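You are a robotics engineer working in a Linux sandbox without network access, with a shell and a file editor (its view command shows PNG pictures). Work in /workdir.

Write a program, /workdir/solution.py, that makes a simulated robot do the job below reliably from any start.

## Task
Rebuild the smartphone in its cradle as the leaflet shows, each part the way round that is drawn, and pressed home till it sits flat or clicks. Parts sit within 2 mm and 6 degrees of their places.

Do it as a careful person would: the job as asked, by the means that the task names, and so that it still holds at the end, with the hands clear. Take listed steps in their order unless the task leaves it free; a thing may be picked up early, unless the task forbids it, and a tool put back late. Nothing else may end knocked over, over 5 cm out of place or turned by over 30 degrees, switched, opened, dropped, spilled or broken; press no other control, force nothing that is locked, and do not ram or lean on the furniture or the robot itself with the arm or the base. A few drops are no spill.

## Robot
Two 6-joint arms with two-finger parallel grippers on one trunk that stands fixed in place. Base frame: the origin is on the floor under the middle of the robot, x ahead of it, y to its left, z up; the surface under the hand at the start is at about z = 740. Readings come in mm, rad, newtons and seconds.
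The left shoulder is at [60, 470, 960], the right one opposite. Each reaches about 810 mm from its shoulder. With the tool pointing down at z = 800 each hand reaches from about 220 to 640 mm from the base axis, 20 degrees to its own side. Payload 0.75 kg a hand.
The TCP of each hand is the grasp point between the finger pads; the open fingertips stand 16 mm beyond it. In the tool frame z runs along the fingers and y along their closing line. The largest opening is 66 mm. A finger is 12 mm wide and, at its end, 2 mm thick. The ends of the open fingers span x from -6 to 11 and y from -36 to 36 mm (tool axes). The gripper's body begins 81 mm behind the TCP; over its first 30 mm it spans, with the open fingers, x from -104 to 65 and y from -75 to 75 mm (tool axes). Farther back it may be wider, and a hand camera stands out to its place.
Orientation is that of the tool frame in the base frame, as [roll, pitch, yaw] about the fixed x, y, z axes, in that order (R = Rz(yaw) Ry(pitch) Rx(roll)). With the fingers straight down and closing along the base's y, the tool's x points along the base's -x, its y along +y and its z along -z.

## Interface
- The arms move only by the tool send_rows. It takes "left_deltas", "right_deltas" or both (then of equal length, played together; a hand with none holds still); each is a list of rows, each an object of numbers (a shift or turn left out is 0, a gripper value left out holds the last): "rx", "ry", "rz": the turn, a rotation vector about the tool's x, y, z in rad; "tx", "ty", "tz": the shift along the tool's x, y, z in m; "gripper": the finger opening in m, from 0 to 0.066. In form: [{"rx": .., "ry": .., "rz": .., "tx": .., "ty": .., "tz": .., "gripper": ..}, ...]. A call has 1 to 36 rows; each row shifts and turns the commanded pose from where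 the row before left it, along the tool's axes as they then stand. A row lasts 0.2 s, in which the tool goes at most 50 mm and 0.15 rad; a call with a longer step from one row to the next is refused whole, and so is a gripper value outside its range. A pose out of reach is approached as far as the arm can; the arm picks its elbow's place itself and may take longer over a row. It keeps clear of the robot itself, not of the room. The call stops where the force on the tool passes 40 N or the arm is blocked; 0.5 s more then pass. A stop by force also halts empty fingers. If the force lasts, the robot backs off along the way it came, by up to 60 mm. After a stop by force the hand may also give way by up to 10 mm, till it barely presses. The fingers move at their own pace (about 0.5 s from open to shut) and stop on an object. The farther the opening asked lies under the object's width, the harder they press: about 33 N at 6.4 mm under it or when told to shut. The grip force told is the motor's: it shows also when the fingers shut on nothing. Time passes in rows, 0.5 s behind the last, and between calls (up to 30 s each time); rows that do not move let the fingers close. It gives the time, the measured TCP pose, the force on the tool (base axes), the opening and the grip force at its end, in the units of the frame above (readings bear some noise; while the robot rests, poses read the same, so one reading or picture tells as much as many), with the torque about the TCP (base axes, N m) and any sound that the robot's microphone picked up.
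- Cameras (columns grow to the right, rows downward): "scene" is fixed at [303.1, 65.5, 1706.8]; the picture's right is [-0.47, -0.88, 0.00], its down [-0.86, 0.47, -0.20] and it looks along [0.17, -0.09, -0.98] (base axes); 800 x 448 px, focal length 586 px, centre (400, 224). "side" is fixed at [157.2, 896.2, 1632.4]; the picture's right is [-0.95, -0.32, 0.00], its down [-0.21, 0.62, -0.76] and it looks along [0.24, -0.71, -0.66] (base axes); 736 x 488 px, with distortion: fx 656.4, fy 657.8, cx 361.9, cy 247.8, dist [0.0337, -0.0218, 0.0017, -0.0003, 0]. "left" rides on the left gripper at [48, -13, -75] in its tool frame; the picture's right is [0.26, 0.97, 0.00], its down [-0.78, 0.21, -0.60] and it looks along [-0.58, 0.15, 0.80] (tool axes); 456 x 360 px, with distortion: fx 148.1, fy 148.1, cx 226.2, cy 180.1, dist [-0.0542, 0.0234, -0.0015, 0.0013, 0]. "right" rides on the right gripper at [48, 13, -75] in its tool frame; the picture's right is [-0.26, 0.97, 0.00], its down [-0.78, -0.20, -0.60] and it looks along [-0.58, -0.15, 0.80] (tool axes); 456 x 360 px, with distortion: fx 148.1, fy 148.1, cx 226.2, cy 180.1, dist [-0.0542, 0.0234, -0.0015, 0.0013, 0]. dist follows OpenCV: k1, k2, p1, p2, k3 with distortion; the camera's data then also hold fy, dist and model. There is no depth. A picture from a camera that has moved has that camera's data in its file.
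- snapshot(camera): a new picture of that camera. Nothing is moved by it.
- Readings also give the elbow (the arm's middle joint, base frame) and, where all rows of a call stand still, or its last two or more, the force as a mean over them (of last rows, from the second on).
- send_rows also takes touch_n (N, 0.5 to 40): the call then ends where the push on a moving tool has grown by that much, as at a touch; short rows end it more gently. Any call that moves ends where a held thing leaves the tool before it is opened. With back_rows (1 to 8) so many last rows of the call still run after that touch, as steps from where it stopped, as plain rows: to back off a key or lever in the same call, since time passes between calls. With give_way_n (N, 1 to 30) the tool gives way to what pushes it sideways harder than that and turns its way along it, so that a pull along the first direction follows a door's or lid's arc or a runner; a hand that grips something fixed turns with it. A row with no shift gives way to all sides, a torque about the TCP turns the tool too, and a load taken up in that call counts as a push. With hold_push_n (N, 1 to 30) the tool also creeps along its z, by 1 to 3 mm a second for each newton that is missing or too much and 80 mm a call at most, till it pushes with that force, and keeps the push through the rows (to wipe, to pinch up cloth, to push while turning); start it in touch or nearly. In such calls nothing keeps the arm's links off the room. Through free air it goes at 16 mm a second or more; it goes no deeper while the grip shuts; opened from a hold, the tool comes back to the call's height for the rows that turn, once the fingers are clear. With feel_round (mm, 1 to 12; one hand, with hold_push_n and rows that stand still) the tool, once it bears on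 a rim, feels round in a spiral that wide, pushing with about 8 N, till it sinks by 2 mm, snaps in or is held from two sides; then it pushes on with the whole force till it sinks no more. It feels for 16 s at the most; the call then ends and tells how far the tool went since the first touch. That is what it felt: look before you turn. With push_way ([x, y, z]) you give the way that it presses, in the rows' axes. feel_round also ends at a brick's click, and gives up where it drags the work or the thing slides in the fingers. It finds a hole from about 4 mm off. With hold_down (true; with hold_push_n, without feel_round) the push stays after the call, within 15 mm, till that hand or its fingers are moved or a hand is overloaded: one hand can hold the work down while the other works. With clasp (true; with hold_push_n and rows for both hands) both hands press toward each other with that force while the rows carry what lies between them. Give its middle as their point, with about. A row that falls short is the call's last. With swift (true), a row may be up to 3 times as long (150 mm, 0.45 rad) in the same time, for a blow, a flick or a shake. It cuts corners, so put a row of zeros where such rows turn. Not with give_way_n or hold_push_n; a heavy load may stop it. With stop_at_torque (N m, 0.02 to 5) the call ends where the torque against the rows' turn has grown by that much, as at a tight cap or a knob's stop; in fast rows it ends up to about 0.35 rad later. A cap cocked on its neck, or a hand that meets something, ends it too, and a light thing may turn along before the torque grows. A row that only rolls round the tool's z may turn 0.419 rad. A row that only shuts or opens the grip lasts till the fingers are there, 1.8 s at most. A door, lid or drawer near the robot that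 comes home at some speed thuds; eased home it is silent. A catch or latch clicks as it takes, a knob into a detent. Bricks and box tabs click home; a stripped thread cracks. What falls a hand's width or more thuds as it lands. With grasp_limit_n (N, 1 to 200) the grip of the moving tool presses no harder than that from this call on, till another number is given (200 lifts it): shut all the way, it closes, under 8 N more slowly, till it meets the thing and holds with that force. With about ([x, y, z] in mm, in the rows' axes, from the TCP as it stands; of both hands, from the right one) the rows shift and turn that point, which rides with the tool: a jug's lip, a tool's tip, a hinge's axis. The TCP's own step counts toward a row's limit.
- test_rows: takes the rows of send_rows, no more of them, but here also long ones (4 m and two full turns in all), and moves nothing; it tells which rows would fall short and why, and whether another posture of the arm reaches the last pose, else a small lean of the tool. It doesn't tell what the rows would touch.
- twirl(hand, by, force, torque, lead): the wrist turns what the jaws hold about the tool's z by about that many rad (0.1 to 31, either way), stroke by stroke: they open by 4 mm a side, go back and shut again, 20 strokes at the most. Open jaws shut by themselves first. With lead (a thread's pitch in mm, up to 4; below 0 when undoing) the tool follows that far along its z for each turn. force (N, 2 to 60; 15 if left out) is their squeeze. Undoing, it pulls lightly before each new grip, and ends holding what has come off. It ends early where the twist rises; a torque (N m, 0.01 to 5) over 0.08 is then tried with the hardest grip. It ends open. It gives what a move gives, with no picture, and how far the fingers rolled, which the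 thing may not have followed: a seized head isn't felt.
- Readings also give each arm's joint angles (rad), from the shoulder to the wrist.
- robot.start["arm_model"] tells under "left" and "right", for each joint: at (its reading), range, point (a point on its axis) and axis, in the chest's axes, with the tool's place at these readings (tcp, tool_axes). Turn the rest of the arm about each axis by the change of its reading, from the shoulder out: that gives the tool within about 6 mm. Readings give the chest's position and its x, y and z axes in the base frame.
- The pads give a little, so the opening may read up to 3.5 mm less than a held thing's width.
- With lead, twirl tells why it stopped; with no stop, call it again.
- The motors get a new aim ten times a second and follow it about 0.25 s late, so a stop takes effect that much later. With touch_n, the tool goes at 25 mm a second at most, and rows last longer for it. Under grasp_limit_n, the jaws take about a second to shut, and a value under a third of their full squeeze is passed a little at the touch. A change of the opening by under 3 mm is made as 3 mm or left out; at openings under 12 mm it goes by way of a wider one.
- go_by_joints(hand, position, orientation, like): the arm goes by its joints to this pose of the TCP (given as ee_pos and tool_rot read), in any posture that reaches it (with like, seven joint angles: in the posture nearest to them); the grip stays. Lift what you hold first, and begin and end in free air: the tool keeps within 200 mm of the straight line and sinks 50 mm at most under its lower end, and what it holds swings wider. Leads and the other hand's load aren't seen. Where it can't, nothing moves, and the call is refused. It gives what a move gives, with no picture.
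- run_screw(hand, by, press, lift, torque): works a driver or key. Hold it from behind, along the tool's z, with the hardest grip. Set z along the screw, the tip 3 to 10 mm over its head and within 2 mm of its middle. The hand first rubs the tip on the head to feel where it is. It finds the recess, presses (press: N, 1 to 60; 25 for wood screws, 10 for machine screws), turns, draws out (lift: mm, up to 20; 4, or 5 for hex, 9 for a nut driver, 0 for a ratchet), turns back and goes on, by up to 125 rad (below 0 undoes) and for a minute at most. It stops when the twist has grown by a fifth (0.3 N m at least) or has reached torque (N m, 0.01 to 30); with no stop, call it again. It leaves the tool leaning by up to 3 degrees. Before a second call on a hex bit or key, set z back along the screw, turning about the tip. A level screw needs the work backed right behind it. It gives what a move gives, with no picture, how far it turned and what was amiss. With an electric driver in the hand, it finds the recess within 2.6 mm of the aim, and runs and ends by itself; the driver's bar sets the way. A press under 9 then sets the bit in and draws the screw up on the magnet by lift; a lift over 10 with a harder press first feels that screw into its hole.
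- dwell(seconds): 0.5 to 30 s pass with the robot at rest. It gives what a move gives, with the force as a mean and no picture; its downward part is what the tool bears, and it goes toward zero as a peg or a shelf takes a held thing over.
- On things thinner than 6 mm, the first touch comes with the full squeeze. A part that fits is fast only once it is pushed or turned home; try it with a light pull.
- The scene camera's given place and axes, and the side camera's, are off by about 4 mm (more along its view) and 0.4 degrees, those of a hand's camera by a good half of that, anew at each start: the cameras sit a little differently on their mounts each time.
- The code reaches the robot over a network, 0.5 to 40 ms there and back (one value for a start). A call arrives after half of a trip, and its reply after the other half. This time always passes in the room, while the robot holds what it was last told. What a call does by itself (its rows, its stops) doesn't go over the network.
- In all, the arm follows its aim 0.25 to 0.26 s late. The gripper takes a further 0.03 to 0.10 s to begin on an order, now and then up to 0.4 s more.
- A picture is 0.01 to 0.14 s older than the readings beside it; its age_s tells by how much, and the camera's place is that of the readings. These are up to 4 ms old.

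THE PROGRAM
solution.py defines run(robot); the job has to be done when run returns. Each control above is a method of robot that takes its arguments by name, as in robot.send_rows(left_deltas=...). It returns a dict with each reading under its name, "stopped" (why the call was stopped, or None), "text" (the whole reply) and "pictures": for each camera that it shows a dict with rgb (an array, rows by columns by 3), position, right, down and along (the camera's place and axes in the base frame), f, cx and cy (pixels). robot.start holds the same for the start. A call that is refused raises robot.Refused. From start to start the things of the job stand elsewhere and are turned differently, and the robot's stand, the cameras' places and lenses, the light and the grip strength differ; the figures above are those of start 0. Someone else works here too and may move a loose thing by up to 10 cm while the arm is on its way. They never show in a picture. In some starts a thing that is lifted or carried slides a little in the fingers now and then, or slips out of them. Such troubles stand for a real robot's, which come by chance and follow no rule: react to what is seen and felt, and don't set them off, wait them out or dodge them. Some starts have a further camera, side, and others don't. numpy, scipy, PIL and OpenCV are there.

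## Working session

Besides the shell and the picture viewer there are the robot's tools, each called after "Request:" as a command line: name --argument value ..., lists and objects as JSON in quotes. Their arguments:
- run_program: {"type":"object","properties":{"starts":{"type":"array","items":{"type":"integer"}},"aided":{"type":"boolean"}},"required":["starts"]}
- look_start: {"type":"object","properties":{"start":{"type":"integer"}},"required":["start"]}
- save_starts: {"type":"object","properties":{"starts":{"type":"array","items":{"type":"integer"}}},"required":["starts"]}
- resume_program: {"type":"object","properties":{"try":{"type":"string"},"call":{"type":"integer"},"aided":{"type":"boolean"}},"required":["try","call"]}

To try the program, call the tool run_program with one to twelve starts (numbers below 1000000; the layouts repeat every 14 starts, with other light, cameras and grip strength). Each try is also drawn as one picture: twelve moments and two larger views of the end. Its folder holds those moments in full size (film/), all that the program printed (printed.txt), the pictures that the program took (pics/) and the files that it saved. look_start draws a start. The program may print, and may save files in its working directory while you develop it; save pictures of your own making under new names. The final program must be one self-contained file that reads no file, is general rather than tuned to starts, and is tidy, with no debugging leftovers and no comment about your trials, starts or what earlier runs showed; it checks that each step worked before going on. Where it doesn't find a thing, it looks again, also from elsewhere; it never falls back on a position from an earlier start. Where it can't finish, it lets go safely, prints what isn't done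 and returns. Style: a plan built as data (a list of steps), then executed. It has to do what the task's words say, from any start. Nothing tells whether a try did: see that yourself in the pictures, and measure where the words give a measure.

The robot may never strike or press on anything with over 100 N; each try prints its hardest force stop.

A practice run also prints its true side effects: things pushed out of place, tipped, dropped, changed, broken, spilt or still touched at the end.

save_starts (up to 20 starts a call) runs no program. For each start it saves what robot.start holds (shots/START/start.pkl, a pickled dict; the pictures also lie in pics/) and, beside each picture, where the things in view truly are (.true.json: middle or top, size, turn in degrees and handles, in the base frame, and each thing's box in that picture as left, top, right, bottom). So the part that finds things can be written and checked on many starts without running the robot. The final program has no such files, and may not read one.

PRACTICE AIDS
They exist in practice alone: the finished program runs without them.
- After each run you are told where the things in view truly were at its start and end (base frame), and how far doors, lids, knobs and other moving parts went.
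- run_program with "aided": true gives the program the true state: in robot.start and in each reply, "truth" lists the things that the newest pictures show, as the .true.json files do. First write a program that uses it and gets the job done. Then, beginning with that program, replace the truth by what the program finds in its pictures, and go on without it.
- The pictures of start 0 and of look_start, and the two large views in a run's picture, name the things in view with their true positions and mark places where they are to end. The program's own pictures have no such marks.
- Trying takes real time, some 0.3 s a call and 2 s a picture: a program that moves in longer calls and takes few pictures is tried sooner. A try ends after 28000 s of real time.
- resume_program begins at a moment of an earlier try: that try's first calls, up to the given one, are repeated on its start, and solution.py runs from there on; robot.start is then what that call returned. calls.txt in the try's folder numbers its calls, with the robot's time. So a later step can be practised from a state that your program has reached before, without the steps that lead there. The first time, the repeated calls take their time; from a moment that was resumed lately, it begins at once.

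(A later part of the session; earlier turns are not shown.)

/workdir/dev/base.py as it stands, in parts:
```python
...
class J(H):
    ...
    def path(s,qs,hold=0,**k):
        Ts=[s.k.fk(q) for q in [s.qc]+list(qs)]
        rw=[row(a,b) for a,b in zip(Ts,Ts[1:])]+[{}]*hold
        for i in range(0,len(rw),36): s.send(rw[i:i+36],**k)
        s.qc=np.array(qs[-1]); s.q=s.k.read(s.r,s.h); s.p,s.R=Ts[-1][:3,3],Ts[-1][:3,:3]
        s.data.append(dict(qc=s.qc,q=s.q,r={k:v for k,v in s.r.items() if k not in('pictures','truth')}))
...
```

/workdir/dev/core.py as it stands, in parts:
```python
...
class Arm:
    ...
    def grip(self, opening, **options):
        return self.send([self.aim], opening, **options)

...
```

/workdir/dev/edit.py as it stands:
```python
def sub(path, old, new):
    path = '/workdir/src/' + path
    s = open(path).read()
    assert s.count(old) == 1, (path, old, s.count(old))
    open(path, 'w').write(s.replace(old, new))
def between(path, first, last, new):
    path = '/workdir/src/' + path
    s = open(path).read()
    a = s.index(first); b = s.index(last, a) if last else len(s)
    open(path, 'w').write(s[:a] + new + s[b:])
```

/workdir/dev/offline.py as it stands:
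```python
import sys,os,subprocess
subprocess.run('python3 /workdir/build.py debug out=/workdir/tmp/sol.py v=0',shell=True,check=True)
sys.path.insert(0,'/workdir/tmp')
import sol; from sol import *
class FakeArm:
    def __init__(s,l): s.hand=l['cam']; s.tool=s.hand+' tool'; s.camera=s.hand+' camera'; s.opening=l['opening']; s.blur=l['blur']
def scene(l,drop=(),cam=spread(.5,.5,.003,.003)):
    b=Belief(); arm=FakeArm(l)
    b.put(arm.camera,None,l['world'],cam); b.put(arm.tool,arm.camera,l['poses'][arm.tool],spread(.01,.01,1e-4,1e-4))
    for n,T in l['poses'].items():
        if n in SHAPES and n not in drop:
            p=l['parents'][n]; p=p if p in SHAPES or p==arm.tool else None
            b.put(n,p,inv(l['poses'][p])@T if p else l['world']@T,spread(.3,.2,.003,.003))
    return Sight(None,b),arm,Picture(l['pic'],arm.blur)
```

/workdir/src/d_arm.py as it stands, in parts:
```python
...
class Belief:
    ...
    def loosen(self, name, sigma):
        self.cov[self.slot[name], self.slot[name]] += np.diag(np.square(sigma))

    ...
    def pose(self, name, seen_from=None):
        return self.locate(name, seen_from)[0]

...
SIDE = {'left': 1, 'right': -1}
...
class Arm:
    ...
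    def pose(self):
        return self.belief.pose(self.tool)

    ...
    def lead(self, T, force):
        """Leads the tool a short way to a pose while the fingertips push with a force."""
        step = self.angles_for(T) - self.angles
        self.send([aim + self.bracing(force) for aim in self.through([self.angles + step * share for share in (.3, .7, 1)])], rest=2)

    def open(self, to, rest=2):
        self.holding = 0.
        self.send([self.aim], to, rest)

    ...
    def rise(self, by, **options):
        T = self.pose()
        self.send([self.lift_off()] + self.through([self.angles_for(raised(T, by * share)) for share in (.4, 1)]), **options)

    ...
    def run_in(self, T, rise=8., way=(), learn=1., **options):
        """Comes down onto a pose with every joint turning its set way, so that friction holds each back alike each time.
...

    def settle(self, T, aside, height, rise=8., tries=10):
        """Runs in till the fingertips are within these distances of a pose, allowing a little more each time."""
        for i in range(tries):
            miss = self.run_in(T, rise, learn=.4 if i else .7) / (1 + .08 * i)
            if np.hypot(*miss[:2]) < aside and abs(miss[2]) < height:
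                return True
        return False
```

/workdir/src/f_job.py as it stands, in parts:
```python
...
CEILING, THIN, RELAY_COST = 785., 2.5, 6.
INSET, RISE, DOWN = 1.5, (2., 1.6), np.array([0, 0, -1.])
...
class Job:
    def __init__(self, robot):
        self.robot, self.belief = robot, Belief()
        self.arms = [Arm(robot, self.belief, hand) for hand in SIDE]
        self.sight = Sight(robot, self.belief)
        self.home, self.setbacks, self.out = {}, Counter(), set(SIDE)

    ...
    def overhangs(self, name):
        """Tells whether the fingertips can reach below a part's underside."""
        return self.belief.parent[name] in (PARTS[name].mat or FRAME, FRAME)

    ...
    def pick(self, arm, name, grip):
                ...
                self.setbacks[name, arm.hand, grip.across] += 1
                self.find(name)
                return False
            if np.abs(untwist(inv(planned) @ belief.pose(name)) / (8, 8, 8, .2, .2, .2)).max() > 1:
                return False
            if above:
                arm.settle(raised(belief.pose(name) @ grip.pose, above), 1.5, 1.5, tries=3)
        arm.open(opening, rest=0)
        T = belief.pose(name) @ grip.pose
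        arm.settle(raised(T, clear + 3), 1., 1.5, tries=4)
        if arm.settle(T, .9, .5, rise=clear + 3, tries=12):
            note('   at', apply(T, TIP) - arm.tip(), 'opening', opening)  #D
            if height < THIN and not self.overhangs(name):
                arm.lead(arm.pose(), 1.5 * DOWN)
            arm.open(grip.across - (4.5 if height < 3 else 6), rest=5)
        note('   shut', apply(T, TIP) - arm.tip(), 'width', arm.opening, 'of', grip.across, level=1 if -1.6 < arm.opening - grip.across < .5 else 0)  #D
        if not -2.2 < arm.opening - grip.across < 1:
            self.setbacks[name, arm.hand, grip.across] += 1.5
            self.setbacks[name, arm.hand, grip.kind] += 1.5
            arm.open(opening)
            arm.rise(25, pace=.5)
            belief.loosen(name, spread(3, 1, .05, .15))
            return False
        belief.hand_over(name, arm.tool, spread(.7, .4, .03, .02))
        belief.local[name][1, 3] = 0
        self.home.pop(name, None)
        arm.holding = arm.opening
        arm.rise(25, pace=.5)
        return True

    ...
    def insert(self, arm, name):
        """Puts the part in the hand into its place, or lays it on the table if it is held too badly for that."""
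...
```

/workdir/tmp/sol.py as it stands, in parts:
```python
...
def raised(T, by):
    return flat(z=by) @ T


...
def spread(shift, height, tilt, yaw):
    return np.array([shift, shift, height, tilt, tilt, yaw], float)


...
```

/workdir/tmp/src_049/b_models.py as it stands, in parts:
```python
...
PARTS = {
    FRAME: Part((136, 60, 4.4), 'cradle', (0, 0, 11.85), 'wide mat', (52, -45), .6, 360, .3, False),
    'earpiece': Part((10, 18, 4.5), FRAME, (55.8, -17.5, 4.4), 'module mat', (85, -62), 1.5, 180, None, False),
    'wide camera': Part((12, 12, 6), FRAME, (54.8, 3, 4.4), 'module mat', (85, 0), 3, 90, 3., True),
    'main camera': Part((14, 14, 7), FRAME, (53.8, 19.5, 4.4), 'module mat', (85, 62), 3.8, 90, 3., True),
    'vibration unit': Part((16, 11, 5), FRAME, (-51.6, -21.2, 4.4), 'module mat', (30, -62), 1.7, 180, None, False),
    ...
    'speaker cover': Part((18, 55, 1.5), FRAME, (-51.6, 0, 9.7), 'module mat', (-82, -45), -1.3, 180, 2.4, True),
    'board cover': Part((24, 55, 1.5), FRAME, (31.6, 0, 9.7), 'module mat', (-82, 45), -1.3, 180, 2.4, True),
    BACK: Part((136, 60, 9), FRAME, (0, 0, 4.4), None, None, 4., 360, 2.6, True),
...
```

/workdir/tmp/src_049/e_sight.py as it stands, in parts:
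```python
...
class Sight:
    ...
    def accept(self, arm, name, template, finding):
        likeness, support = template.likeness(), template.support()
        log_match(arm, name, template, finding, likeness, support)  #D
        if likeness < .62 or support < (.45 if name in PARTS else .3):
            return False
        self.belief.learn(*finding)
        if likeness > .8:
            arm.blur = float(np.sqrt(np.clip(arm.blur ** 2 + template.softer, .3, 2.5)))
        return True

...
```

```bash
cd /workdir; cat tmp/track.py; grep -E "^CK|^LEG|INSPECT ear" runs/056_start51/trace.txt | cut -c1-130 | sed -n '8,200p' | grep -v "held\|placed" | tail -42
```

```text
# track.py run name first last [step]: where a part lies relative to its seat, picture by picture
import sys; sys.path.insert(0,'/workdir/dev')
from offline import *
run,name=sys.argv[1:3]; a,b=map(int,sys.argv[3:5]); st=int(sys.argv[5]) if len(sys.argv)>5 else 1
L=pickle.load(open(f'runs/{run}/log.pkl','rb'))
for i in range(a,min(b,len(L)),st):
    l=L[i]
    if np.linalg.norm(l['poses'][name][:3,3])>170: continue
    s,arm,pic=scene(l); B=s.belief
    s.see(arm,pic,'cradle'); s.see(arm,pic,FRAME,[name]); B.loosen(name,spread(1.5,.7,.05,.06))
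    t,f=s.match(arm,pic,name)
    if t.likeness()>.6:
        B.learn(*f); print(i,l['tag'],l['cam'][0],'%.2f'%t.likeness(),untwist(inv(B.pose(PARTS[name].host)@seat_of(name))@B.pose(name))*(1,1,1,1e3,1e3,1e3))
CK 141 done wide camera t=229 truth [595.0, 98.0, 765.0] yaw -92.0 tilt 0 [762.0, 768.0]
LEG main camera right cost 6.7 heading 0 lean 36 to [400.  40.   0.]
LEG main camera left cost 0.0 heading 0 lean 28 tilt [0. 0.]
CK 197 done main camera t=316 truth [594.0, 115.0, 766.0] yaw -91.0 tilt 0 [762.0, 769.0]
  INSPECT earpiece 3 [-0.41 -0.28 -0.1   1.07 50.88  3.67] misfit [0.45 0.16]
CK 203 done earpiece t=324 truth [596.0, 77.0, 764.0] yaw -89.0 tilt 0 [762.0, 767.0]
LEG vibration unit right cost 0.5 heading 90 lean 36 tilt [0. 0.]
CK 236 done vibration unit t=387 truth [488.0, 73.0, 765.0] yaw -90.0 tilt 0 [762.0, 767.0]
LEG loudspeaker right cost 6.2 heading 0 lean 28 to [400.  40.   0.]
LEG loudspeaker left cost 0.0 heading 0 lean 28 tilt [0. 0.]
CK 286 done loudspeaker t=464 truth [488.0, 111.0, 765.0] yaw -90.0 tilt 0 [762.0, 767.0]
LEG charging socket right cost 6.2 heading 0 lean 28 to [400.  40.   0.]
LEG charging socket left cost 0.0 heading 0 lean 28 tilt [0. 0.]
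CK 344 done charging socket t=554 truth [488.0, 89.0, 765.0] yaw -91.0 tilt 0 [762.0, 767.0]
CK 350 done vibration unit t=562 truth [488.0, 73.0, 765.0] yaw -90.0 tilt 0 [762.0, 767.0]
CK 350 done loudspeaker t=562 truth [488.0, 110.0, 765.0] yaw -90.0 tilt 0 [762.0, 767.0]
LEG main board left cost 0.0 heading 0 lean 28 tilt [0. 0.]
CK 380 done main board t=606 truth [571.0, 95.0, 764.0] yaw -90.0 tilt 0 [762.0, 766.0]
LEG card reader right cost 6.2 heading 0 lean 28 to [400.  40.   0.]
LEG card reader left cost 0.0 heading 0 lean 28 tilt [0. 0.]
CK 433 done card reader t=687 truth [571.0, 81.0, 766.0] yaw -90.0 tilt 0 [764.0, 767.0]
CK 439 done main board t=695 truth [571.0, 95.0, 764.0] yaw -90.0 tilt 0 [762.0, 766.0]
LEG chip shield left cost 0.5 heading -90 lean 36 tilt [0. 0.]
CK 480 done chip shield t=770 truth [572.0, 106.0, 766.0] yaw -92.0 tilt 0 [764.0, 767.0]
CK 486 done main board t=778 truth [572.0, 95.0, 764.0] yaw -90.0 tilt 0 [762.0, 766.0]
LEG battery left cost 0.0 heading 0 lean 28 tilt [0. 0.]
CK 518 done battery t=824 truth [528.0, 95.0, 765.0] yaw -90.0 tilt 0 [762.0, 767.0]
CK 524 done vibration unit t=833 truth [488.0, 74.0, 765.0] yaw -90.0 tilt 0 [762.0, 767.0]
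CK 524 done loudspeaker t=833 truth [488.0, 111.0, 765.0] yaw -90.0 tilt 0 [762.0, 767.0]
LEG speaker cover right cost 6.3 heading 0 lean 28 to [360.  40.   0.]
LEG speaker cover left cost 0.0 heading 0 lean 28 tilt [0. 0.]
CK 581 done speaker cover t=921 truth [489.0, 95.0, 768.0] yaw -90.0 tilt 0 [768.0, 769.0]
CK 587 done main board t=930 truth [572.0, 95.0, 764.0] yaw -90.0 tilt 0 [762.0, 766.0]
LEG board cover left cost 0.0 heading 0 lean 28 tilt [0. 0.]
CK 629 done board cover t=993 truth [572.0, 95.0, 768.0] yaw -90.0 tilt 0 [768.0, 769.0]
CK 635 done battery t=1001 truth [529.0, 95.0, 765.0] yaw -90.0 tilt 0 [762.0, 767.0]
  INSPECT earpiece 3 [  -4.91   -0.      1.37  -35.51  182.73 -315.36] misfit [7.99 2.8 ]
LEG earpiece left cost 2.5 heading -2 lean 30 tilt [0. 0.]
  INSPECT earpiece 3 [-0.14  0.03 -0.29 37.98 -8.34 43.76] misfit [0.54 0.1 ]
CK 671 done earpiece t=1054 truth [596.0, 78.0, 764.0] yaw -89.0 tilt 0 [762.0, 767.0]
LEG back cover left cost 0.0 heading 0 lean 28 tilt [0. 0.]
CK 710 done back cover t=1112 truth [540.0, 95.0, 766.0] yaw -90.0 tilt 0 [762.0, 771.0]
```

```bash
cd /workdir; python3 tmp/track.py 056_start51 earpiece 55 176 4 | cut -c1-90; grep -n -E "picture (11[0-9]|12[0-9]) |^CK (4[3-8])" runs/056_start51/trace.txt | cut -c1-60 | tr '\n' ';'
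```

```text
55 355.9 r 0.97 [-0.36 -0.25 -0.1   1.84 11.02  2.89]
67 454.3 l 0.98 [ -0.22   0.04  -0.07  14.23 -15.35  28.38]
91 595.1 l 0.97 [-0.51 -0.15 -0.08 -3.57 41.72 25.53]
115 745.9 l 0.97 [ -0.71  -0.24  -0.26 -13.23  64.83   2.9 ]
127 799.8 l 0.98 [-0.35 -0.05 -0.23 16.98 24.37 11.29]
155 952.5 l 0.96 [-0.41  0.24 -0.23 -1.71 36.69 35.66]
159 988.0 l 0.71 [ -3.13  -0.18  -0.15  11.66 -20.68 -63.96]
167 1010.1 l 0.94 [  -4.96   -0.09    1.23  -38.02  194.15 -316.15]
171 1031.7 l 0.96 [   0.77   -1.3    10.54  -76.81 -193.16   -2.04]
175 1053.7 l 0.98 [-0.26 -0.06 -0.4  32.73  8.87 39.33]
132:CK 47 held earpiece t=85 truth [578.0, -153.0, 781.0] ya;856:CK 433 placed card reader t=687 truth [571.0, 81.0, 766.;857:CK 433 done card reader t=687 truth [571.0, 81.0, 766.0];869:  picture 110 t=695.3;874:CK 439 done main board t=695 truth [571.0, 95.0, 764.0] ;877:  picture 111 t=707.5;883:  picture 112 t=711.4;891:CK 450 held chip shield t=720 truth [464.0, -61.0, 779.0;893:  picture 113 t=722.9;900:  picture 114 t=725.0;913:  picture 115 t=745.9;919:  picture 116 t=748.6;925:  picture 117 t=751.4;931:CK 467 placed chip shield t=751 truth [571.0, 107.0, 767;940:  picture 118 t=764.6;946:  picture 119 t=767.4;952:  picture 120 t=770.2;958:CK 480 placed chip shield t=770 truth [572.0, 106.0, 766;959:CK 480 done chip shield t=770 truth [572.0, 106.0, 766.0;961:  picture 121 t=773.1;966:  picture 122 t=775.8;971:  picture 123 t=778.4;976:CK 486 done main board t=778 truth [572.0, 95.0, 764.0] ;979:  picture 124 t=782.2;982:  picture 125 t=782.2;988:  picture 126 t=784.7;1000:  picture 127 t=799.8;1006:  picture 128 t=802.0;1016:  picture 129 t=813.7;
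```

```bash
cd /workdir; python3 tmp/track.py 056_start51 earpiece 155 166 1 | cut -c1-90;  awk "/held board cover/{f=1} f{print} /done board cover/{if(f)exit}" runs/056_start51/trace.txt | grep -v "see " | sed 's/ F \[.*sag/ sag/' | cut -c1-150
```

```text
155 952.5 l 0.96 [-0.41  0.24 -0.23 -1.71 36.69 35.66]
156 967.6 l 0.67 [ -3.31  -0.08  -0.14   6.7  -22.27 -45.78]
159 988.0 l 0.71 [ -3.13  -0.18  -0.15  11.66 -20.68 -63.96]
162 996.0 l 0.88 [  -2.89   -0.11   -0.43   46.72   27.22 -106.47]
CK 597 held board cover t=947 truth [406.0, -58.0, 779.0] yaw -87.0 tilt 3 [777.0, 781.0]
   run t=950.1 miss [3.16 0.22 1.45] [ 11.8  -10.17   6.18] sag [ -2.  -0.   8. -10.  -7.  -1.] q [-0.73  0.93  1.03  0.41  0.84  2.24]
  picture 154 t=950.1
   OFFSET board cover [ -3.62  -0.49  19.75  -0.14  23.39 -14.93]
   run t=952.5 miss [0.84 0.2  0.08] [ 5.61 -3.71 -4.43] sag [ -2.  -0.   8.  -6. -11.  -5.] q [-0.73  0.95  1.03  0.45  0.81  2.19]
  picture 155 t=952.5
   OFFSET board cover [ -0.85  -0.45  10.66 -23.78  60.07   7.52]
   run t=954.7 miss [-0.74  0.58 -0.43] [0.24 2.78 3.23] sag [-2. -0.  8. -6. -9. -3.] q [-0.75  0.95  1.08  0.56  0.77  2.1 ]
   run t=956.5 miss [ 1.08  2.62 -0.54] [0.24 3.87 8.2 ] sag [-2.  1.  8. -6. -7. -1.] q [-0.76  0.95  1.08  0.56  0.76  2.1 ]
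   run t=958.2 miss [-1.76 -1.19 -0.95] [-3.99  5.31  1.54] sag [-3.  0.  7. -7. -5.  0.] q [-0.75  0.95  1.08  0.57  0.76  2.1 ]
   run t=959.9 miss [ 0.57  0.98 -0.24] [1.79 3.95 2.26] sag [-2.  1.  7. -6. -3.  1.] q [-0.75  0.95  1.08  0.57  0.76  2.09]
   run t=961.6 miss [-0.28 -1.3   0.03] [ 1.35 -1.9  -4.77] sag [-3.  0.  7. -6. -4. -1.] q [-0.75  0.95  1.08  0.56  0.76  2.1 ]
   run t=963.4 miss [ 0.3   0.52 -0.19] [-0.26  0.26 -0.83] sag [-3.  0.  7. -6. -3. -1.] q [-0.75  0.95  1.07  0.56  0.76  2.1 ]
  HOVER board cover 4 lift 0.0 [-0.3  -0.53  2.59] [ 0. -0.  1.]
   room 10
   run t=967.6 miss [-0.73 -0.92  0.62] [-0.73 -3.06 -3.98] sag [-4. -1.  7. -7. -5. -5.] q [-0.77  0.87  1.15  0.62  0.77  2.03]
  picture 156 t=967.6
   run t=970.4 miss [ 0.58  0.99 -1.  ] [-1.68  4.48  6.06] sag [-3. -0.  7. -8. -2.  2.] q [-0.89  0.74  1.41  0.75  0.72  1.79]
  picture 157 t=970.4
   run t=973.0 miss [ 0.82 -0.2  -0.25] [ 5.63 -1.51 -3.56] sag [-3. -0.  6. -3. -4. -2.] q [-0.72  0.64  1.61  0.79  0.56  1.84]
  picture 158 t=973.0
  INSPECT board cover 3 [  0.27   0.11   1.45   4.7   27.21 -11.29] misfit [0.58 1.9 ]
CK 615 placed board cover t=973 truth [572.0, 95.0, 770.0] yaw -91.0 tilt 0 [769.0, 770.0]
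   run t=976.4 miss [ 0.58 -1.01  2.29] [-4.97  0.82 -2.25] sag [-3. -1.  8. -8. -6. -3.] q [-0.7   0.88  1.16  0.37  0.65  2.51]
   run t=978.1 miss [ 0.27  0.91 -0.19] [ 1.74 -3.42  4.12] sag [-3. -0.  8. -6. -8. -1.] q [-0.7   0.89  1.16  0.36  0.64  2.52]
   run t=979.8 miss [-0.16 -0.06  0.09] [-1.68 -0.15  1.68] sag [-3. -0.  9. -9. -8.  1.] q [-0.7   0.9   1.16  0.37  0.63  2.52]
   push 7 [ 0.38 -0.56  1.26] F [-4.3  3.3 10.1] aim1 0.909 False
   push 12 [ 0.75 -0.95  1.57] F [-2.   1.6 14.5] aim1 0.924 False
NEWS 983.2 ['heard: snap']
   push 17 [ 0.95 -0.78  2.27] F [ 3.8 -0.2 16.8] aim1 0.940 True
  PRESSED board cover 17 True
   run t=988.0 miss [-0.36 -0.18 -0.89] [ 0.02  2.93 -2.4 ] sag [-3. -1.  7. -8. -4. -1.] q [-0.78  0.87  1.16  0.63  0.76  2.02]
  picture 159 t=988.0
   run t=990.7 miss [-0.16  0.62 -0.52] [-2.21  1.73  0.21] sag [-3. -0.  7. -9. -2.  0.] q [-0.89  0.75  1.4   0.74  0.74  1.81]
  picture 160 t=990.7
   run t=993.4 miss [ 0.48  1.59 -0.7 ] [ 2.94 -3.59 -3.08] sag [-3.  1.  6. -2. -3. -3.] q [-0.72  0.65  1.59  0.77  0.58  1.87]
  picture 161 t=993.4
  INSPECT board cover 3 [ 0.08 -0.03  0.33  0.65 11.3  -2.23] misfit [0.14 0.48]
CK 629 placed board cover t=993 truth [572.0, 95.0, 768.0] yaw -90.0 tilt 0 [768.0, 769.0]
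CK 629 done board cover t=993 truth [572.0, 95.0, 768.0] yaw -90.0 tilt 0 [768.0, 769.0]
```

```bash
cd /workdir; cat > tmp/ed.py <<'EOF'
import sys; sys.path.insert(0,'/workdir/dev')
from edit import *
between('d_arm.py', '''    def settle(''', None, '''    def settle(self, T, aside, height, rise=8., tries=10):
        """Runs in till the fingertips are within these distances of a pose, allowing a little more each time.

        Where they stop just short time after time, they rest on something, which will do for the height."""
        short = 0
        for i in range(tries):
            miss = self.run_in(T, rise, learn=.4 if i else .7) / (1 + .08 * i)
            short = short + 1 if -2 < miss[2] < -height else 0
            if np.hypot(*miss[:2]) < aside and (abs(miss[2]) < height or short > 2):
                return True
        return False
''')
sub('e_sight.py', "if likeness < .62 or support < (.45 if name in PARTS else .3):", "if likeness < .62 or support < (np.clip(1.25 - likeness, .3, .45) if name in PARTS else .3):")
sub('b_models.py', "(-82, 45), -1.3, 180, 2.4, True)", "(-82, 45), -1.3, 180, 3.4, True)")
sub('f_job.py', '''        T = belief.pose(name) @ grip.pose
        arm.settle(raised(T, clear + 3)''', '''        T = raised(belief.pose(name) @ grip.pose, -.6 * min(self.misses[name, arm.hand], 2))
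        arm.settle(raised(T, clear + 3)''')
sub('f_job.py', '''            arm.open(opening)
            arm.rise(25, pace=.5)
            belief.loosen(name, spread(3, 1, .05, .15))''', '''            self.misses[name, arm.hand] += arm.opening < grip.across
            arm.open(opening)
            arm.rise(25, pace=.5)
            belief.loosen(name, spread(3, .4, .02, .15))''')
sub('f_job.py', "self.home, self.setbacks, self.out = {}, Counter(), set(SIDE)", "self.home, self.setbacks, self.misses, self.out = {}, Counter(), Counter(), set(SIDE)")
sub('f_job.py', '''            if height < THIN and not self.overhangs(name):
                arm.lead(arm.pose(), 1.5 * DOWN)
''', '''            if height < THIN and not self.overhangs(name):
                arm.lead(raised(arm.pose(), -.5), 1.5 * DOWN)
''')
EOF
python3 tmp/ed.py; python3 build.py debug v=-1
```

```text
(no output)
```

Request:
run_program --starts '[45,47,52,53,54,55,56,57,58,59]' --aided true

```text
start 45: the program ran to its end; ended at 1789 s after 1113 calls; force stops 0; side effects: none; picture: runs/058_start45/film.png
truly, at the start (base frame, mm): screen frame middle [570.0, 210.0, 756.0], turned -80.0 degrees; earpiece middle [604.0, -277.0, 755.0], turned -97.0 degrees; loudspeaker middle [564.0, -147.0, 756.0], turned -97.0 degrees; vibration unit middle [549.0, -270.0, 756.0], turned -97.0 degrees; main board middle [435.0, 186.0, 755.0], turned -80.0 degrees; flat battery pack middle [419.0, 274.0, 756.0], turned -80.0 degrees; main camera middle [619.0, -154.0, 756.0], turned -97.0 degrees; wide camera middle [611.0, -216.0, 756.0], turned -97.0 degrees; charging socket block middle [557.0, -209.0, 756.0], turned -97.0 degrees; chip shield middle [506.0, -167.0, 754.0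], turned -97.0 degrees; card reader middle [498.0, -237.0, 754.0], turned -97.0 degrees; board cover middle [451.0, -151.0, 754.0], turned -97.0 degrees; speaker cover middle [440.0, -240.0, 754.0], turned -97.0 degrees; back cover middle [595.0, 354.0, 748.0], turned 80.0 degrees; wide parts mat middle [510.0, 245.0, 746.0], turned -80.0 degrees; module mat middle [527.0, -205.0, 746.0], turned -97.0 degrees
truly, at the end (base frame, mm): screen frame middle [540.0, 45.0, 761.0], turned -90.0 degrees; earpiece middle [596.0, 27.0, 764.0], turned -90.0 degrees; loudspeaker middle [488.0, 60.0, 765.0], turned -90.0 degrees; vibration unit middle [488.0, 23.0, 765.0], turned -90.0 degrees; main board middle [572.0, 45.0, 764.0], turned -90.0 degrees; flat battery pack middle [529.0, 45.0, 765.0], turned -90.0 degrees; main camera middle [594.0, 64.0, 766.0], turned -89.0 degrees; wide camera middle [595.0, 48.0, 765.0], turned -88.0 degrees; charging socket block middle [488.0, 39.0, 765.0], turned -90.0 degrees; chip shield middle [572.0, 56.0, 766.0], turned -92.0 degrees; card reader middle [572.0, 31.0, 766.0], turned -87.0 degrees; board cover middle [572.0, 45.0, 768.0], turned -91.0 degrees; speaker cover middle [488.0, 45.0, 768.0], turned -89.0 degrees; back cover middle [540.0, 45.0, 766.0], turned -90.0 degrees; wide plug middle [354.0, -458.0, 744.0], turned -90.0 degrees; wide parts mat middle [510.0, 245.0, 746.0], turned -80.0 degrees
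FINISHED
END calls 1113 pictures 237 cpu 135

start 47: the program ran to its end; ended at 1186 s after 747 calls; force stops 0; side effects: none; picture: runs/058_start47/film.png
truly, at the start (base frame, mm): screen frame middle [545.0, 153.0, 756.0], turned -80.0 degrees; earpiece middle [625.0, -315.0, 755.0], turned -86.0 degrees; loudspeaker middle [562.0, -195.0, 756.0], turned -86.0 degrees; vibration unit middle [570.0, -318.0, 756.0], turned -86.0 degrees; main board middle [410.0, 129.0, 755.0], turned -80.0 degrees; flat battery pack middle [394.0, 217.0, 756.0], turned -80.0 degrees; main camera middle [616.0, -191.0, 756.0], turned -86.0 degrees; wide camera middle [621.0, -253.0, 756.0], turned -86.0 degrees; charging socket block middle [566.0, -257.0, 756.0], turned -86.0 degrees; chip shield middle [509.0, -226.0, 754.0], turned -86.0 degrees; card reader middle [514.0, -295.0, 754.0], turned -86.0 degrees; board cover middle [451.0, -220.0, 754.0], turned -86.0 degrees; speaker cover middle [457.0, -309.0, 754.0], turned -86.0 degrees; back cover middle [559.0, 280.0, 750.0], turned 121.0 degrees; wide parts mat middle [485.0, 188.0, 746.0], turned -80.0 degrees; module mat middle [536.0, -259.0, 746.0], turned -86.0 degrees
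truly, at the end (base frame, mm): screen frame middle [540.0, -55.0, 761.0], turned -90.0 degrees; earpiece middle [596.0, -72.0, 764.0], turned -90.0 degrees; loudspeaker middle [488.0, -39.0, 765.0], turned -90.0 degrees; vibration unit middle [488.0, -76.0, 765.0], turned -90.0 degrees; main board middle [572.0, -55.0, 764.0], turned -90.0 degrees; flat battery pack middle [528.0, -55.0, 765.0], turned -90.0 degrees; main camera middle [594.0, -35.0, 766.0], turned -90.0 degrees; wide camera middle [595.0, -52.0, 765.0], turned -92.0 degrees; charging socket block middle [488.0, -60.0, 765.0], turned -92.0 degrees; chip shield middle [572.0, -43.0, 766.0], turned -90.0 degrees; card reader middle [572.0, -69.0, 766.0], turned -92.0 degrees; board cover middle [572.0, -55.0, 768.0], turned -91.0 degrees; speaker cover middle [488.0, -55.0, 768.0], turned -90.0 degrees; back cover middle [540.0, -55.0, 766.0], turned -90.0 degrees; power button middle [385.0, 470.0, 754.0], turned -90.0 degrees; top cap middle [444.0, 505.0, 751.0], turned -90.0 degrees
FINISHED
END calls 747 pictures 179 cpu 99

start 52: the program ran to its end; ended at 1129 s after 696 calls; force stops 0; side effects: none; picture: runs/058_start52/film.png
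truly, at the start (base frame, mm): screen frame middle [549.0, 208.0, 756.0], turned -69.0 degrees; earpiece middle [535.0, -189.0, 755.0], turned -98.0 degrees; loudspeaker middle [499.0, -58.0, 756.0], turned -98.0 degrees; vibration unit middle [481.0, -181.0, 756.0], turned -98.0 degrees; main board middle [421.0, 159.0, 755.0], turned -69.0 degrees; flat battery pack middle [390.0, 244.0, 756.0], turned -69.0 degrees; main camera middle [553.0, -66.0, 756.0], turned -98.0 degrees; wide camera middle [544.0, -127.0, 756.0], turned -98.0 degrees; charging socket block middle [490.0, -120.0, 756.0], turned -98.0 degrees; chip shield middle [440.0, -77.0, 754.0], turned -98.0 degrees; card reader middle [430.0, -146.0, 754.0], turned -98.0 degrees; board cover middle [386.0, -59.0, 754.0], turned -98.0 degrees; speaker cover middle [373.0, -148.0, 754.0], turned -98.0 degrees; back cover middle [519.0, 349.0, 750.0], turned -104.0 degrees; module mat middle [460.0, -115.0, 746.0], turned -98.0 degrees; wide parts mat middle [485.0, 232.0, 746.0], turned -69.0 degrees
truly, at the end (base frame, mm): screen frame middle [540.0, 45.0, 761.0], turned -90.0 degrees; earpiece middle [596.0, 27.0, 764.0], turned -90.0 degrees; loudspeaker middle [488.0, 60.0, 765.0], turned -90.0 degrees; vibration unit middle [489.0, 24.0, 765.0], turned -90.0 degrees; main board middle [572.0, 45.0, 764.0], turned -90.0 degrees; flat battery pack middle [529.0, 45.0, 765.0], turned -90.0 degrees; main camera middle [594.0, 65.0, 766.0], turned -89.0 degrees; wide camera middle [595.0, 48.0, 765.0], turned -89.0 degrees; charging socket block middle [488.0, 39.0, 765.0], turned -88.0 degrees; chip shield middle [572.0, 56.0, 766.0], turned -92.0 degrees; card reader middle [572.0, 31.0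, 766.0], turned -91.0 degrees; board cover middle [572.0, 45.0, 768.0], turned -90.0 degrees; speaker cover middle [488.0, 45.0, 768.0], turned -90.0 degrees; back cover middle [540.0, 45.0, 766.0], turned -90.0 degrees; wide plug middle [355.0, -458.0, 744.0], turned -90.0 degrees; wide parts mat middle [485.0, 231.0, 746.0], turned -69.0 degrees
FINISHED
END calls 696 pictures 175 cpu 87

start 53: the program ran to its end; ended at 1547 s after 972 calls; force stops 0; side effects: none; picture: runs/058_start53/film.png
truly, at the start (base frame, mm): screen frame middle [532.0, 211.0, 756.0], turned -79.0 degrees; earpiece middle [618.0, -236.0, 755.0], turned -80.0 degrees; loudspeaker middle [542.0, -124.0, 756.0], turned -80.0 degrees; vibration unit middle [564.0, -246.0, 756.0], turned -80.0 degrees; main board middle [398.0, 186.0, 755.0], turned -79.0 degrees; flat battery pack middle [381.0, 274.0, 756.0], turned -79.0 degrees; main camera middle [596.0, -114.0, 756.0], turned -80.0 degrees; wide camera middle [607.0, -175.0, 756.0], turned -80.0 degrees; charging socket block middle [553.0, -185.0, 756.0], turned -80.0 degrees; chip shield middle [493.0, -161.0, 754.0], turned -80.0 degrees; card reader middle [505.0, -229.0, 754.0], turned -80.0 degrees; board cover middle [435.0, -161.0, 754.0], turned -80.0 degrees; speaker cover middle [451.0, -249.0, 754.0], turned -80.0 degrees; back cover middle [471.0, 386.0, 748.0], turned 11.0 degrees; module mat middle [523.0, -191.0, 746.0], turned -80.0 degrees; wide plug middle [355.0, -458.0, 744.0], turned -90.0 degrees
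truly, at the end (base frame, mm): screen frame middle [540.0, 45.0, 761.0], turned -90.0 degrees; earpiece middle [596.0, 27.0, 764.0], turned -90.0 degrees; loudspeaker middle [488.0, 61.0, 765.0], turned -90.0 degrees; vibration unit middle [489.0, 24.0, 765.0], turned -90.0 degrees; main board middle [572.0, 45.0, 764.0], turned -90.0 degrees; flat battery pack middle [529.0, 45.0, 765.0], turned -90.0 degrees; main camera middle [594.0, 65.0, 766.0], turned -88.0 degrees; wide camera middle [595.0, 48.0, 765.0], turned -90.0 degrees; charging socket block middle [488.0, 40.0, 765.0], turned -88.0 degrees; chip shield middle [572.0, 57.0, 766.0], turned -92.0 degrees; card reader middle [572.0, 31.0, 766.0], turned -89.0 degrees; board cover middle [572.0, 45.0, 768.0], turned -90.0 degrees; speaker cover middle [489.0, 45.0, 768.0], turned -90.0 degrees; back cover middle [540.0, 45.0, 766.0], turned -90.0 degrees; wide plug middle [355.0, -458.0, 744.0], turned -90.0 degrees; wide parts mat middle [473.0, 246.0, 746.0], turned -79.0 degrees
FINISHED
END calls 972 pictures 230 cpu 129

start 54: the program ran to its end; ended at 1343 s after 821 calls; force stops 0; side effects: none; picture: runs/058_start54/film.png
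truly, at the start (base frame, mm): screen frame middle [522.0, 227.0, 756.0], turned -100.0 degrees; earpiece middle [538.0, -220.0, 755.0], turned -104.0 degrees; loudspeaker middle [515.0, -86.0, 756.0], turned -104.0 degrees; vibration unit middle [484.0, -207.0, 756.0], turned -104.0 degrees; main board middle [387.0, 252.0, 755.0], turned -100.0 degrees; flat battery pack middle [403.0, 340.0, 756.0], turned -100.0 degrees; main camera middle [568.0, -100.0, 756.0], turned -104.0 degrees; wide camera middle [553.0, -160.0, 756.0], turned -104.0 degrees; charging socket block middle [499.0, -146.0, 756.0], turned -104.0 degrees; chip shield middle [455.0, -99.0, 754.0], turned -104.0 degrees; card reader middle [438.0, -167.0, 754.0], turned -104.0 degrees; board cover middle [402.0, -75.0, 754.0], turned -104.0 degrees; speaker cover middle [380.0, -162.0, 754.0], turned -104.0 degrees; back cover middle [548.0, 382.0, 749.0], turned -79.0 degrees; module mat middle [470.0, -139.0, 746.0], turned -104.0 degrees; wide parts mat middle [479.0, 281.0, 746.0], turned -100.0 degrees
truly, at the end (base frame, mm): screen frame middle [540.0, 45.0, 761.0], turned -90.0 degrees; earpiece middle [596.0, 27.0, 764.0], turned -90.0 degrees; loudspeaker middle [489.0, 61.0, 765.0], turned -90.0 degrees; vibration unit middle [489.0, 23.0, 765.0], turned -90.0 degrees; main board middle [572.0, 45.0, 764.0], turned -90.0 degrees; flat battery pack middle [529.0, 45.0, 765.0], turned -90.0 degrees; main camera middle [594.0, 65.0, 766.0], turned -89.0 degrees; wide camera middle [595.0, 48.0, 765.0], turned -89.0 degrees; charging socket block middle [489.0, 39.0, 765.0], turned -89.0 degrees; chip shield middle [572.0, 56.0, 766.0], turned -92.0 degrees; card reader middle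 [572.0, 31.0, 766.0], turned -90.0 degrees; board cover middle [572.0, 45.0, 768.0], turned -90.0 degrees; speaker cover middle [489.0, 45.0, 768.0], turned -90.0 degrees; back cover middle [540.0, 45.0, 766.0], turned -90.0 degrees; wide plug middle [354.0, -458.0, 744.0], turned -90.0 degrees; wide parts mat middle [479.0, 281.0, 746.0], turned -100.0 degrees
FINISHED
END calls 821 pictures 188 cpu 97

start 55: the program ran to its end; ended at 1757 s after 1061 calls; force stops 0; side effects: none; picture: runs/058_start55/film.png
truly, at the start (base frame, mm): screen frame middle [551.0, 244.0, 756.0], turned -99.0 degrees; earpiece middle [559.0, -238.0, 755.0], turned -93.0 degrees; loudspeaker middle [510.0, -112.0, 756.0], turned -93.0 degrees; vibration unit middle [504.0, -236.0, 756.0], turned -93.0 degrees; main board middle [416.0, 266.0, 755.0], turned -99.0 degrees; flat battery pack middle [430.0, 355.0, 756.0], turned -99.0 degrees; main camera middle [565.0, -114.0, 756.0], turned -93.0 degrees; wide camera middle [562.0, -176.0, 756.0], turned -93.0 degrees; charging socket block middle [507.0, -174.0, 756.0], turned -93.0 degrees; chip shield middle [454.0, -136.0, 754.0], turned -93.0 degrees; card reader middle [451.0, -206.0, 754.0], turned -93.0 degrees; board cover middle [397.0, -124.0, 754.0], turned -93.0 degrees; speaker cover middle [393.0, -213.0, 754.0], turned -93.0 degrees; back cover middle [603.0, 405.0, 748.0], turned 37.0 degrees; module mat middle [477.0, -172.0, 746.0], turned -93.0 degrees; wide plug middle [354.0, -458.0, 744.0], turned -90.0 degrees
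truly, at the end (base frame, mm): screen frame middle [540.0, 45.0, 761.0], turned -90.0 degrees; earpiece middle [596.0, 28.0, 764.0], turned -90.0 degrees; loudspeaker middle [488.0, 61.0, 765.0], turned -90.0 degrees; main board middle [572.0, 45.0, 764.0], turned -90.0 degrees; flat battery pack middle [528.0, 45.0, 765.0], turned -90.0 degrees; main camera middle [594.0, 65.0, 766.0], turned -89.0 degrees; wide camera middle [595.0, 48.0, 765.0], turned -90.0 degrees; charging socket block middle [488.0, 40.0, 765.0], turned -89.0 degrees; chip shield middle [572.0, 57.0, 766.0], turned -91.0 degrees; board cover middle [572.0, 45.0, 768.0], turned -90.0 degrees; speaker cover middle [488.0, 45.0, 768.0], turned -93.0 degrees; back cover middle [540.0, 45.0, 766.0], turned -90.0 degrees; wide plug middle [354.0, -458.0, 744.0], turned -90.0 degrees; wide parts mat middle [507.0, 297.0, 746.0], turned -99.0 degrees; module mat middle [477.0, -172.0, 746.0], turned -93.0 degrees; charging lead middle [266.0, -511.0, 742.0]
FINISHED
END calls 1061 pictures 222 cpu 135

start 56: the program ran to its end; ended at 1378 s after 825 calls; force stops 0; side effects: none; picture: runs/058_start56/film.png
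truly, at the start (base frame, mm): screen frame middle [553.0, 212.0, 756.0], turned -92.0 degrees; earpiece middle [559.0, -226.0, 755.0], turned -86.0 degrees; loudspeaker middle [496.0, -106.0, 756.0], turned -86.0 degrees; vibration unit middle [504.0, -230.0, 756.0], turned -86.0 degrees; main board middle [416.0, 217.0, 755.0], turned -92.0 degrees; flat battery pack middle [420.0, 307.0, 756.0], turned -92.0 degrees; main camera middle [551.0, -103.0, 756.0], turned -86.0 degrees; wide camera middle [555.0, -164.0, 756.0], turned -86.0 degrees; charging socket block middle [500.0, -168.0, 756.0], turned -86.0 degrees; chip shield middle [443.0, -137.0, 754.0], turned -86.0 degrees; card reader middle [447.0, -207.0, 754.0], turned -86.0 degrees; board cover middle [385.0, -131.0, 754.0], turned -86.0 degrees; speaker cover middle [391.0, -220.0, 754.0], turned -86.0 degrees; back cover middle [400.0, 62.0, 744.0], turned 5.0 degrees; module mat middle [470.0, -170.0, 746.0], turned -86.0 degrees; wide parts mat middle [503.0, 259.0, 746.0], turned -92.0 degrees
truly, at the end (base frame, mm): screen frame middle [540.0, 45.0, 761.0], turned -90.0 degrees; earpiece middle [596.0, 27.0, 764.0], turned -90.0 degrees; loudspeaker middle [488.0, 60.0, 765.0], turned -90.0 degrees; vibration unit middle [488.0, 24.0, 765.0], turned -90.0 degrees; main board middle [572.0, 45.0, 764.0], turned -90.0 degrees; flat battery pack middle [528.0, 45.0, 765.0], turned -90.0 degrees; main camera middle [594.0, 64.0, 766.0], turned -90.0 degrees; wide camera middle [595.0, 48.0, 765.0], turned -91.0 degrees; charging socket block middle [488.0, 39.0, 765.0], turned -89.0 degrees; chip shield middle [572.0, 56.0, 766.0], turned -92.0 degrees; card reader middle [572.0, 31.0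, 766.0], turned -86.0 degrees; board cover middle [572.0, 45.0, 768.0], turned -89.0 degrees; speaker cover middle [488.0, 45.0, 768.0], turned -89.0 degrees; back cover middle [540.0, 45.0, 766.0], turned -90.0 degrees; wide plug middle [354.0, -458.0, 744.0], turned -90.0 degrees; wide parts mat middle [503.0, 259.0, 746.0], turned -92.0 degrees
FINISHED
END calls 825 pictures 192 cpu 100

start 57: the program ran to its end; ended at 1390 s after 833 calls; force stops 0; side effects: none; picture: runs/058_start57/film.png
truly, at the start (base frame, mm): screen frame middle [525.0, 181.0, 756.0], turned -90.0 degrees; earpiece middle [600.0, -229.0, 755.0], turned -86.0 degrees; loudspeaker middle [536.0, -109.0, 756.0], turned -86.0 degrees; vibration unit middle [545.0, -233.0, 756.0], turned -86.0 degrees; main board middle [388.0, 181.0, 755.0], turned -90.0 degrees; flat battery pack middle [388.0, 271.0, 756.0], turned -90.0 degrees; main camera middle [591.0, -105.0, 756.0], turned -86.0 degrees; wide camera middle [595.0, -167.0, 756.0], turned -86.0 degrees; charging socket block middle [540.0, -171.0, 756.0], turned -86.0 degrees; chip shield middle [483.0, -140.0, 754.0], turned -86.0 degrees; card reader middle [488.0, -210.0, 754.0], turned -86.0 degrees; board cover middle [425.0, -134.0, 754.0], turned -86.0 degrees; speaker cover middle [432.0, -224.0, 754.0], turned -86.0 degrees; back cover middle [562.0, 311.0, 750.0], turned 135.0 degrees; module mat middle [510.0, -173.0, 746.0], turned -86.0 degrees; wide plug middle [354.0, -458.0, 744.0], turned -90.0 degrees
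truly, at the end (base frame, mm): screen frame middle [540.0, 45.0, 761.0], turned -90.0 degrees; earpiece middle [596.0, 27.0, 764.0], turned -90.0 degrees; loudspeaker middle [489.0, 60.0, 765.0], turned -90.0 degrees; vibration unit middle [489.0, 24.0, 765.0], turned -90.0 degrees; main board middle [572.0, 45.0, 764.0], turned -90.0 degrees; flat battery pack middle [529.0, 45.0, 765.0], turned -90.0 degrees; main camera middle [594.0, 64.0, 766.0], turned -89.0 degrees; wide camera middle [595.0, 48.0, 765.0], turned -90.0 degrees; charging socket block middle [489.0, 39.0, 765.0], turned -88.0 degrees; chip shield middle [572.0, 56.0, 766.0], turned -92.0 degrees; card reader middle [572.0, 31.0, 766.0], turned -90.0 degrees; board cover middle [572.0, 45.0, 768.0], turned -90.0 degrees; speaker cover middle [489.0, 45.0, 768.0], turned -89.0 degrees; back cover middle [540.0, 45.0, 766.0], turned -90.0 degrees; wide plug middle [354.0, -458.0, 744.0], turned -90.0 degrees; wide parts mat middle [473.0, 226.0, 746.0], turned -90.0 degrees
FINISHED
END calls 833 pictures 192 cpu 104

start 58: the program ran to its end; ended at 1108 s after 712 calls; force stops 0; side effects: none; picture: runs/058_start58/film.png
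truly, at the start (base frame, mm): screen frame middle [552.0, 103.0, 756.0], turned -78.0 degrees; earpiece middle [548.0, -359.0, 755.0], turned -104.0 degrees; loudspeaker middle [526.0, -225.0, 756.0], turned -104.0 degrees; vibration unit middle [495.0, -345.0, 756.0], turned -104.0 degrees; main board middle [418.0, 75.0, 755.0], turned -78.0 degrees; flat battery pack middle [400.0, 163.0, 756.0], turned -78.0 degrees; main camera middle [579.0, -239.0, 756.0], turned -104.0 degrees; wide camera middle [564.0, -299.0, 756.0], turned -104.0 degrees; charging socket block middle [510.0, -285.0, 756.0], turned -104.0 degrees; chip shield middle [466.0, -238.0, 754.0], turned -104.0 degrees; card reader middle [448.0, -306.0, 754.0], turned -104.0 degrees; board cover middle [413.0, -214.0, 754.0], turned -104.0 degrees; speaker cover middle [391.0, -301.0, 754.0], turned -104.0 degrees; back cover middle [525.0, 219.0, 750.0], turned -93.0 degrees; wide parts mat middle [492.0, 136.0, 746.0], turned -78.0 degrees; module mat middle [481.0, -278.0, 746.0], turned -104.0 degrees
truly, at the end (base frame, mm): screen frame middle [540.0, -55.0, 761.0], turned -90.0 degrees; earpiece middle [596.0, -72.0, 764.0], turned -90.0 degrees; loudspeaker middle [489.0, -39.0, 765.0], turned -91.0 degrees; vibration unit middle [489.0, -76.0, 765.0], turned -90.0 degrees; main board middle [572.0, -55.0, 764.0], turned -90.0 degrees; flat battery pack middle [529.0, -54.0, 765.0], turned -90.0 degrees; main camera middle [594.0, -35.0, 766.0], turned -91.0 degrees; wide camera middle [595.0, -52.0, 765.0], turned -91.0 degrees; charging socket block middle [489.0, -60.0, 765.0], turned -91.0 degrees; chip shield middle [572.0, -43.0, 766.0], turned -89.0 degrees; card reader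 middle [572.0, -69.0, 766.0], turned -91.0 degrees; board cover middle [572.0, -55.0, 768.0], turned -92.0 degrees; speaker cover middle [489.0, -55.0, 768.0], turned -91.0 degrees; back cover middle [540.0, -55.0, 766.0], turned -90.0 degrees; module mat middle [481.0, -278.0, 746.0], turned -104.0 degrees; top cap middle [444.0, 505.0, 751.0], turned -90.0 degrees
FINISHED
END calls 712 pictures 172 cpu 94

start 59: the program ran to its end; ended at 1336 s after 832 calls; force stops 0; side effects: none; picture: runs/058_start59/film.png
truly, at the start (base frame, mm): screen frame middle [570.0, 210.0, 756.0], turned -80.0 degrees; earpiece middle [604.0, -277.0, 755.0], turned -97.0 degrees; loudspeaker middle [564.0, -147.0, 756.0], turned -97.0 degrees; vibration unit middle [549.0, -270.0, 756.0], turned -97.0 degrees; main board middle [435.0, 186.0, 755.0], turned -80.0 degrees; flat battery pack middle [419.0, 274.0, 756.0], turned -80.0 degrees; main camera middle [619.0, -154.0, 756.0], turned -97.0 degrees; wide camera middle [611.0, -216.0, 756.0], turned -97.0 degrees; charging socket block middle [557.0, -209.0, 756.0], turned -97.0 degrees; chip shield middle [506.0, -167.0, 754.0], turned -97.0 degrees; card reader middle [498.0, -237.0, 754.0], turned -97.0 degrees; board cover middle [451.0, -151.0, 754.0], turned -97.0 degrees; speaker cover middle [440.0, -240.0, 754.0], turned -97.0 degrees; back cover middle [595.0, 354.0, 748.0], turned 80.0 degrees; module mat middle [527.0, -205.0, 746.0], turned -97.0 degrees; wide plug middle [354.0, -458.0, 744.0], turned -90.0 degrees
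truly, at the end (base frame, mm): screen frame middle [540.0, 45.0, 761.0], turned -90.0 degrees; earpiece middle [596.0, 27.0, 764.0], turned -91.0 degrees; vibration unit middle [488.0, 24.0, 765.0], turned -90.0 degrees; main board middle [572.0, 45.0, 764.0], turned -90.0 degrees; flat battery pack middle [528.0, 45.0, 765.0], turned -90.0 degrees; wide camera middle [595.0, 48.0, 765.0], turned -90.0 degrees; charging socket block middle [488.0, 39.0, 765.0], turned -89.0 degrees; chip shield middle [572.0, 56.0, 766.0], turned -93.0 degrees; card reader middle [572.0, 31.0, 766.0], turned -89.0 degrees; speaker cover middle [488.0, 45.0, 768.0], turned -90.0 degrees; back cover middle [540.0, 45.0, 766.0], turned -90.0 degrees; wide plug middle [354.0, -458.0, 744.0], turned -90.0 degrees; wide parts mat middle [510.0, 245.0, 746.0], turned -80.0 degrees; charging lead middle [266.0, -511.0, 742.0]; module mat middle [527.0, -205.0, 746.0], turned -97.0 degrees; narrow plug middle [355.0, -562.0, 744.0], turned -90.0 degrees
FINISHED
END calls 832 pictures 205 cpu 113
```

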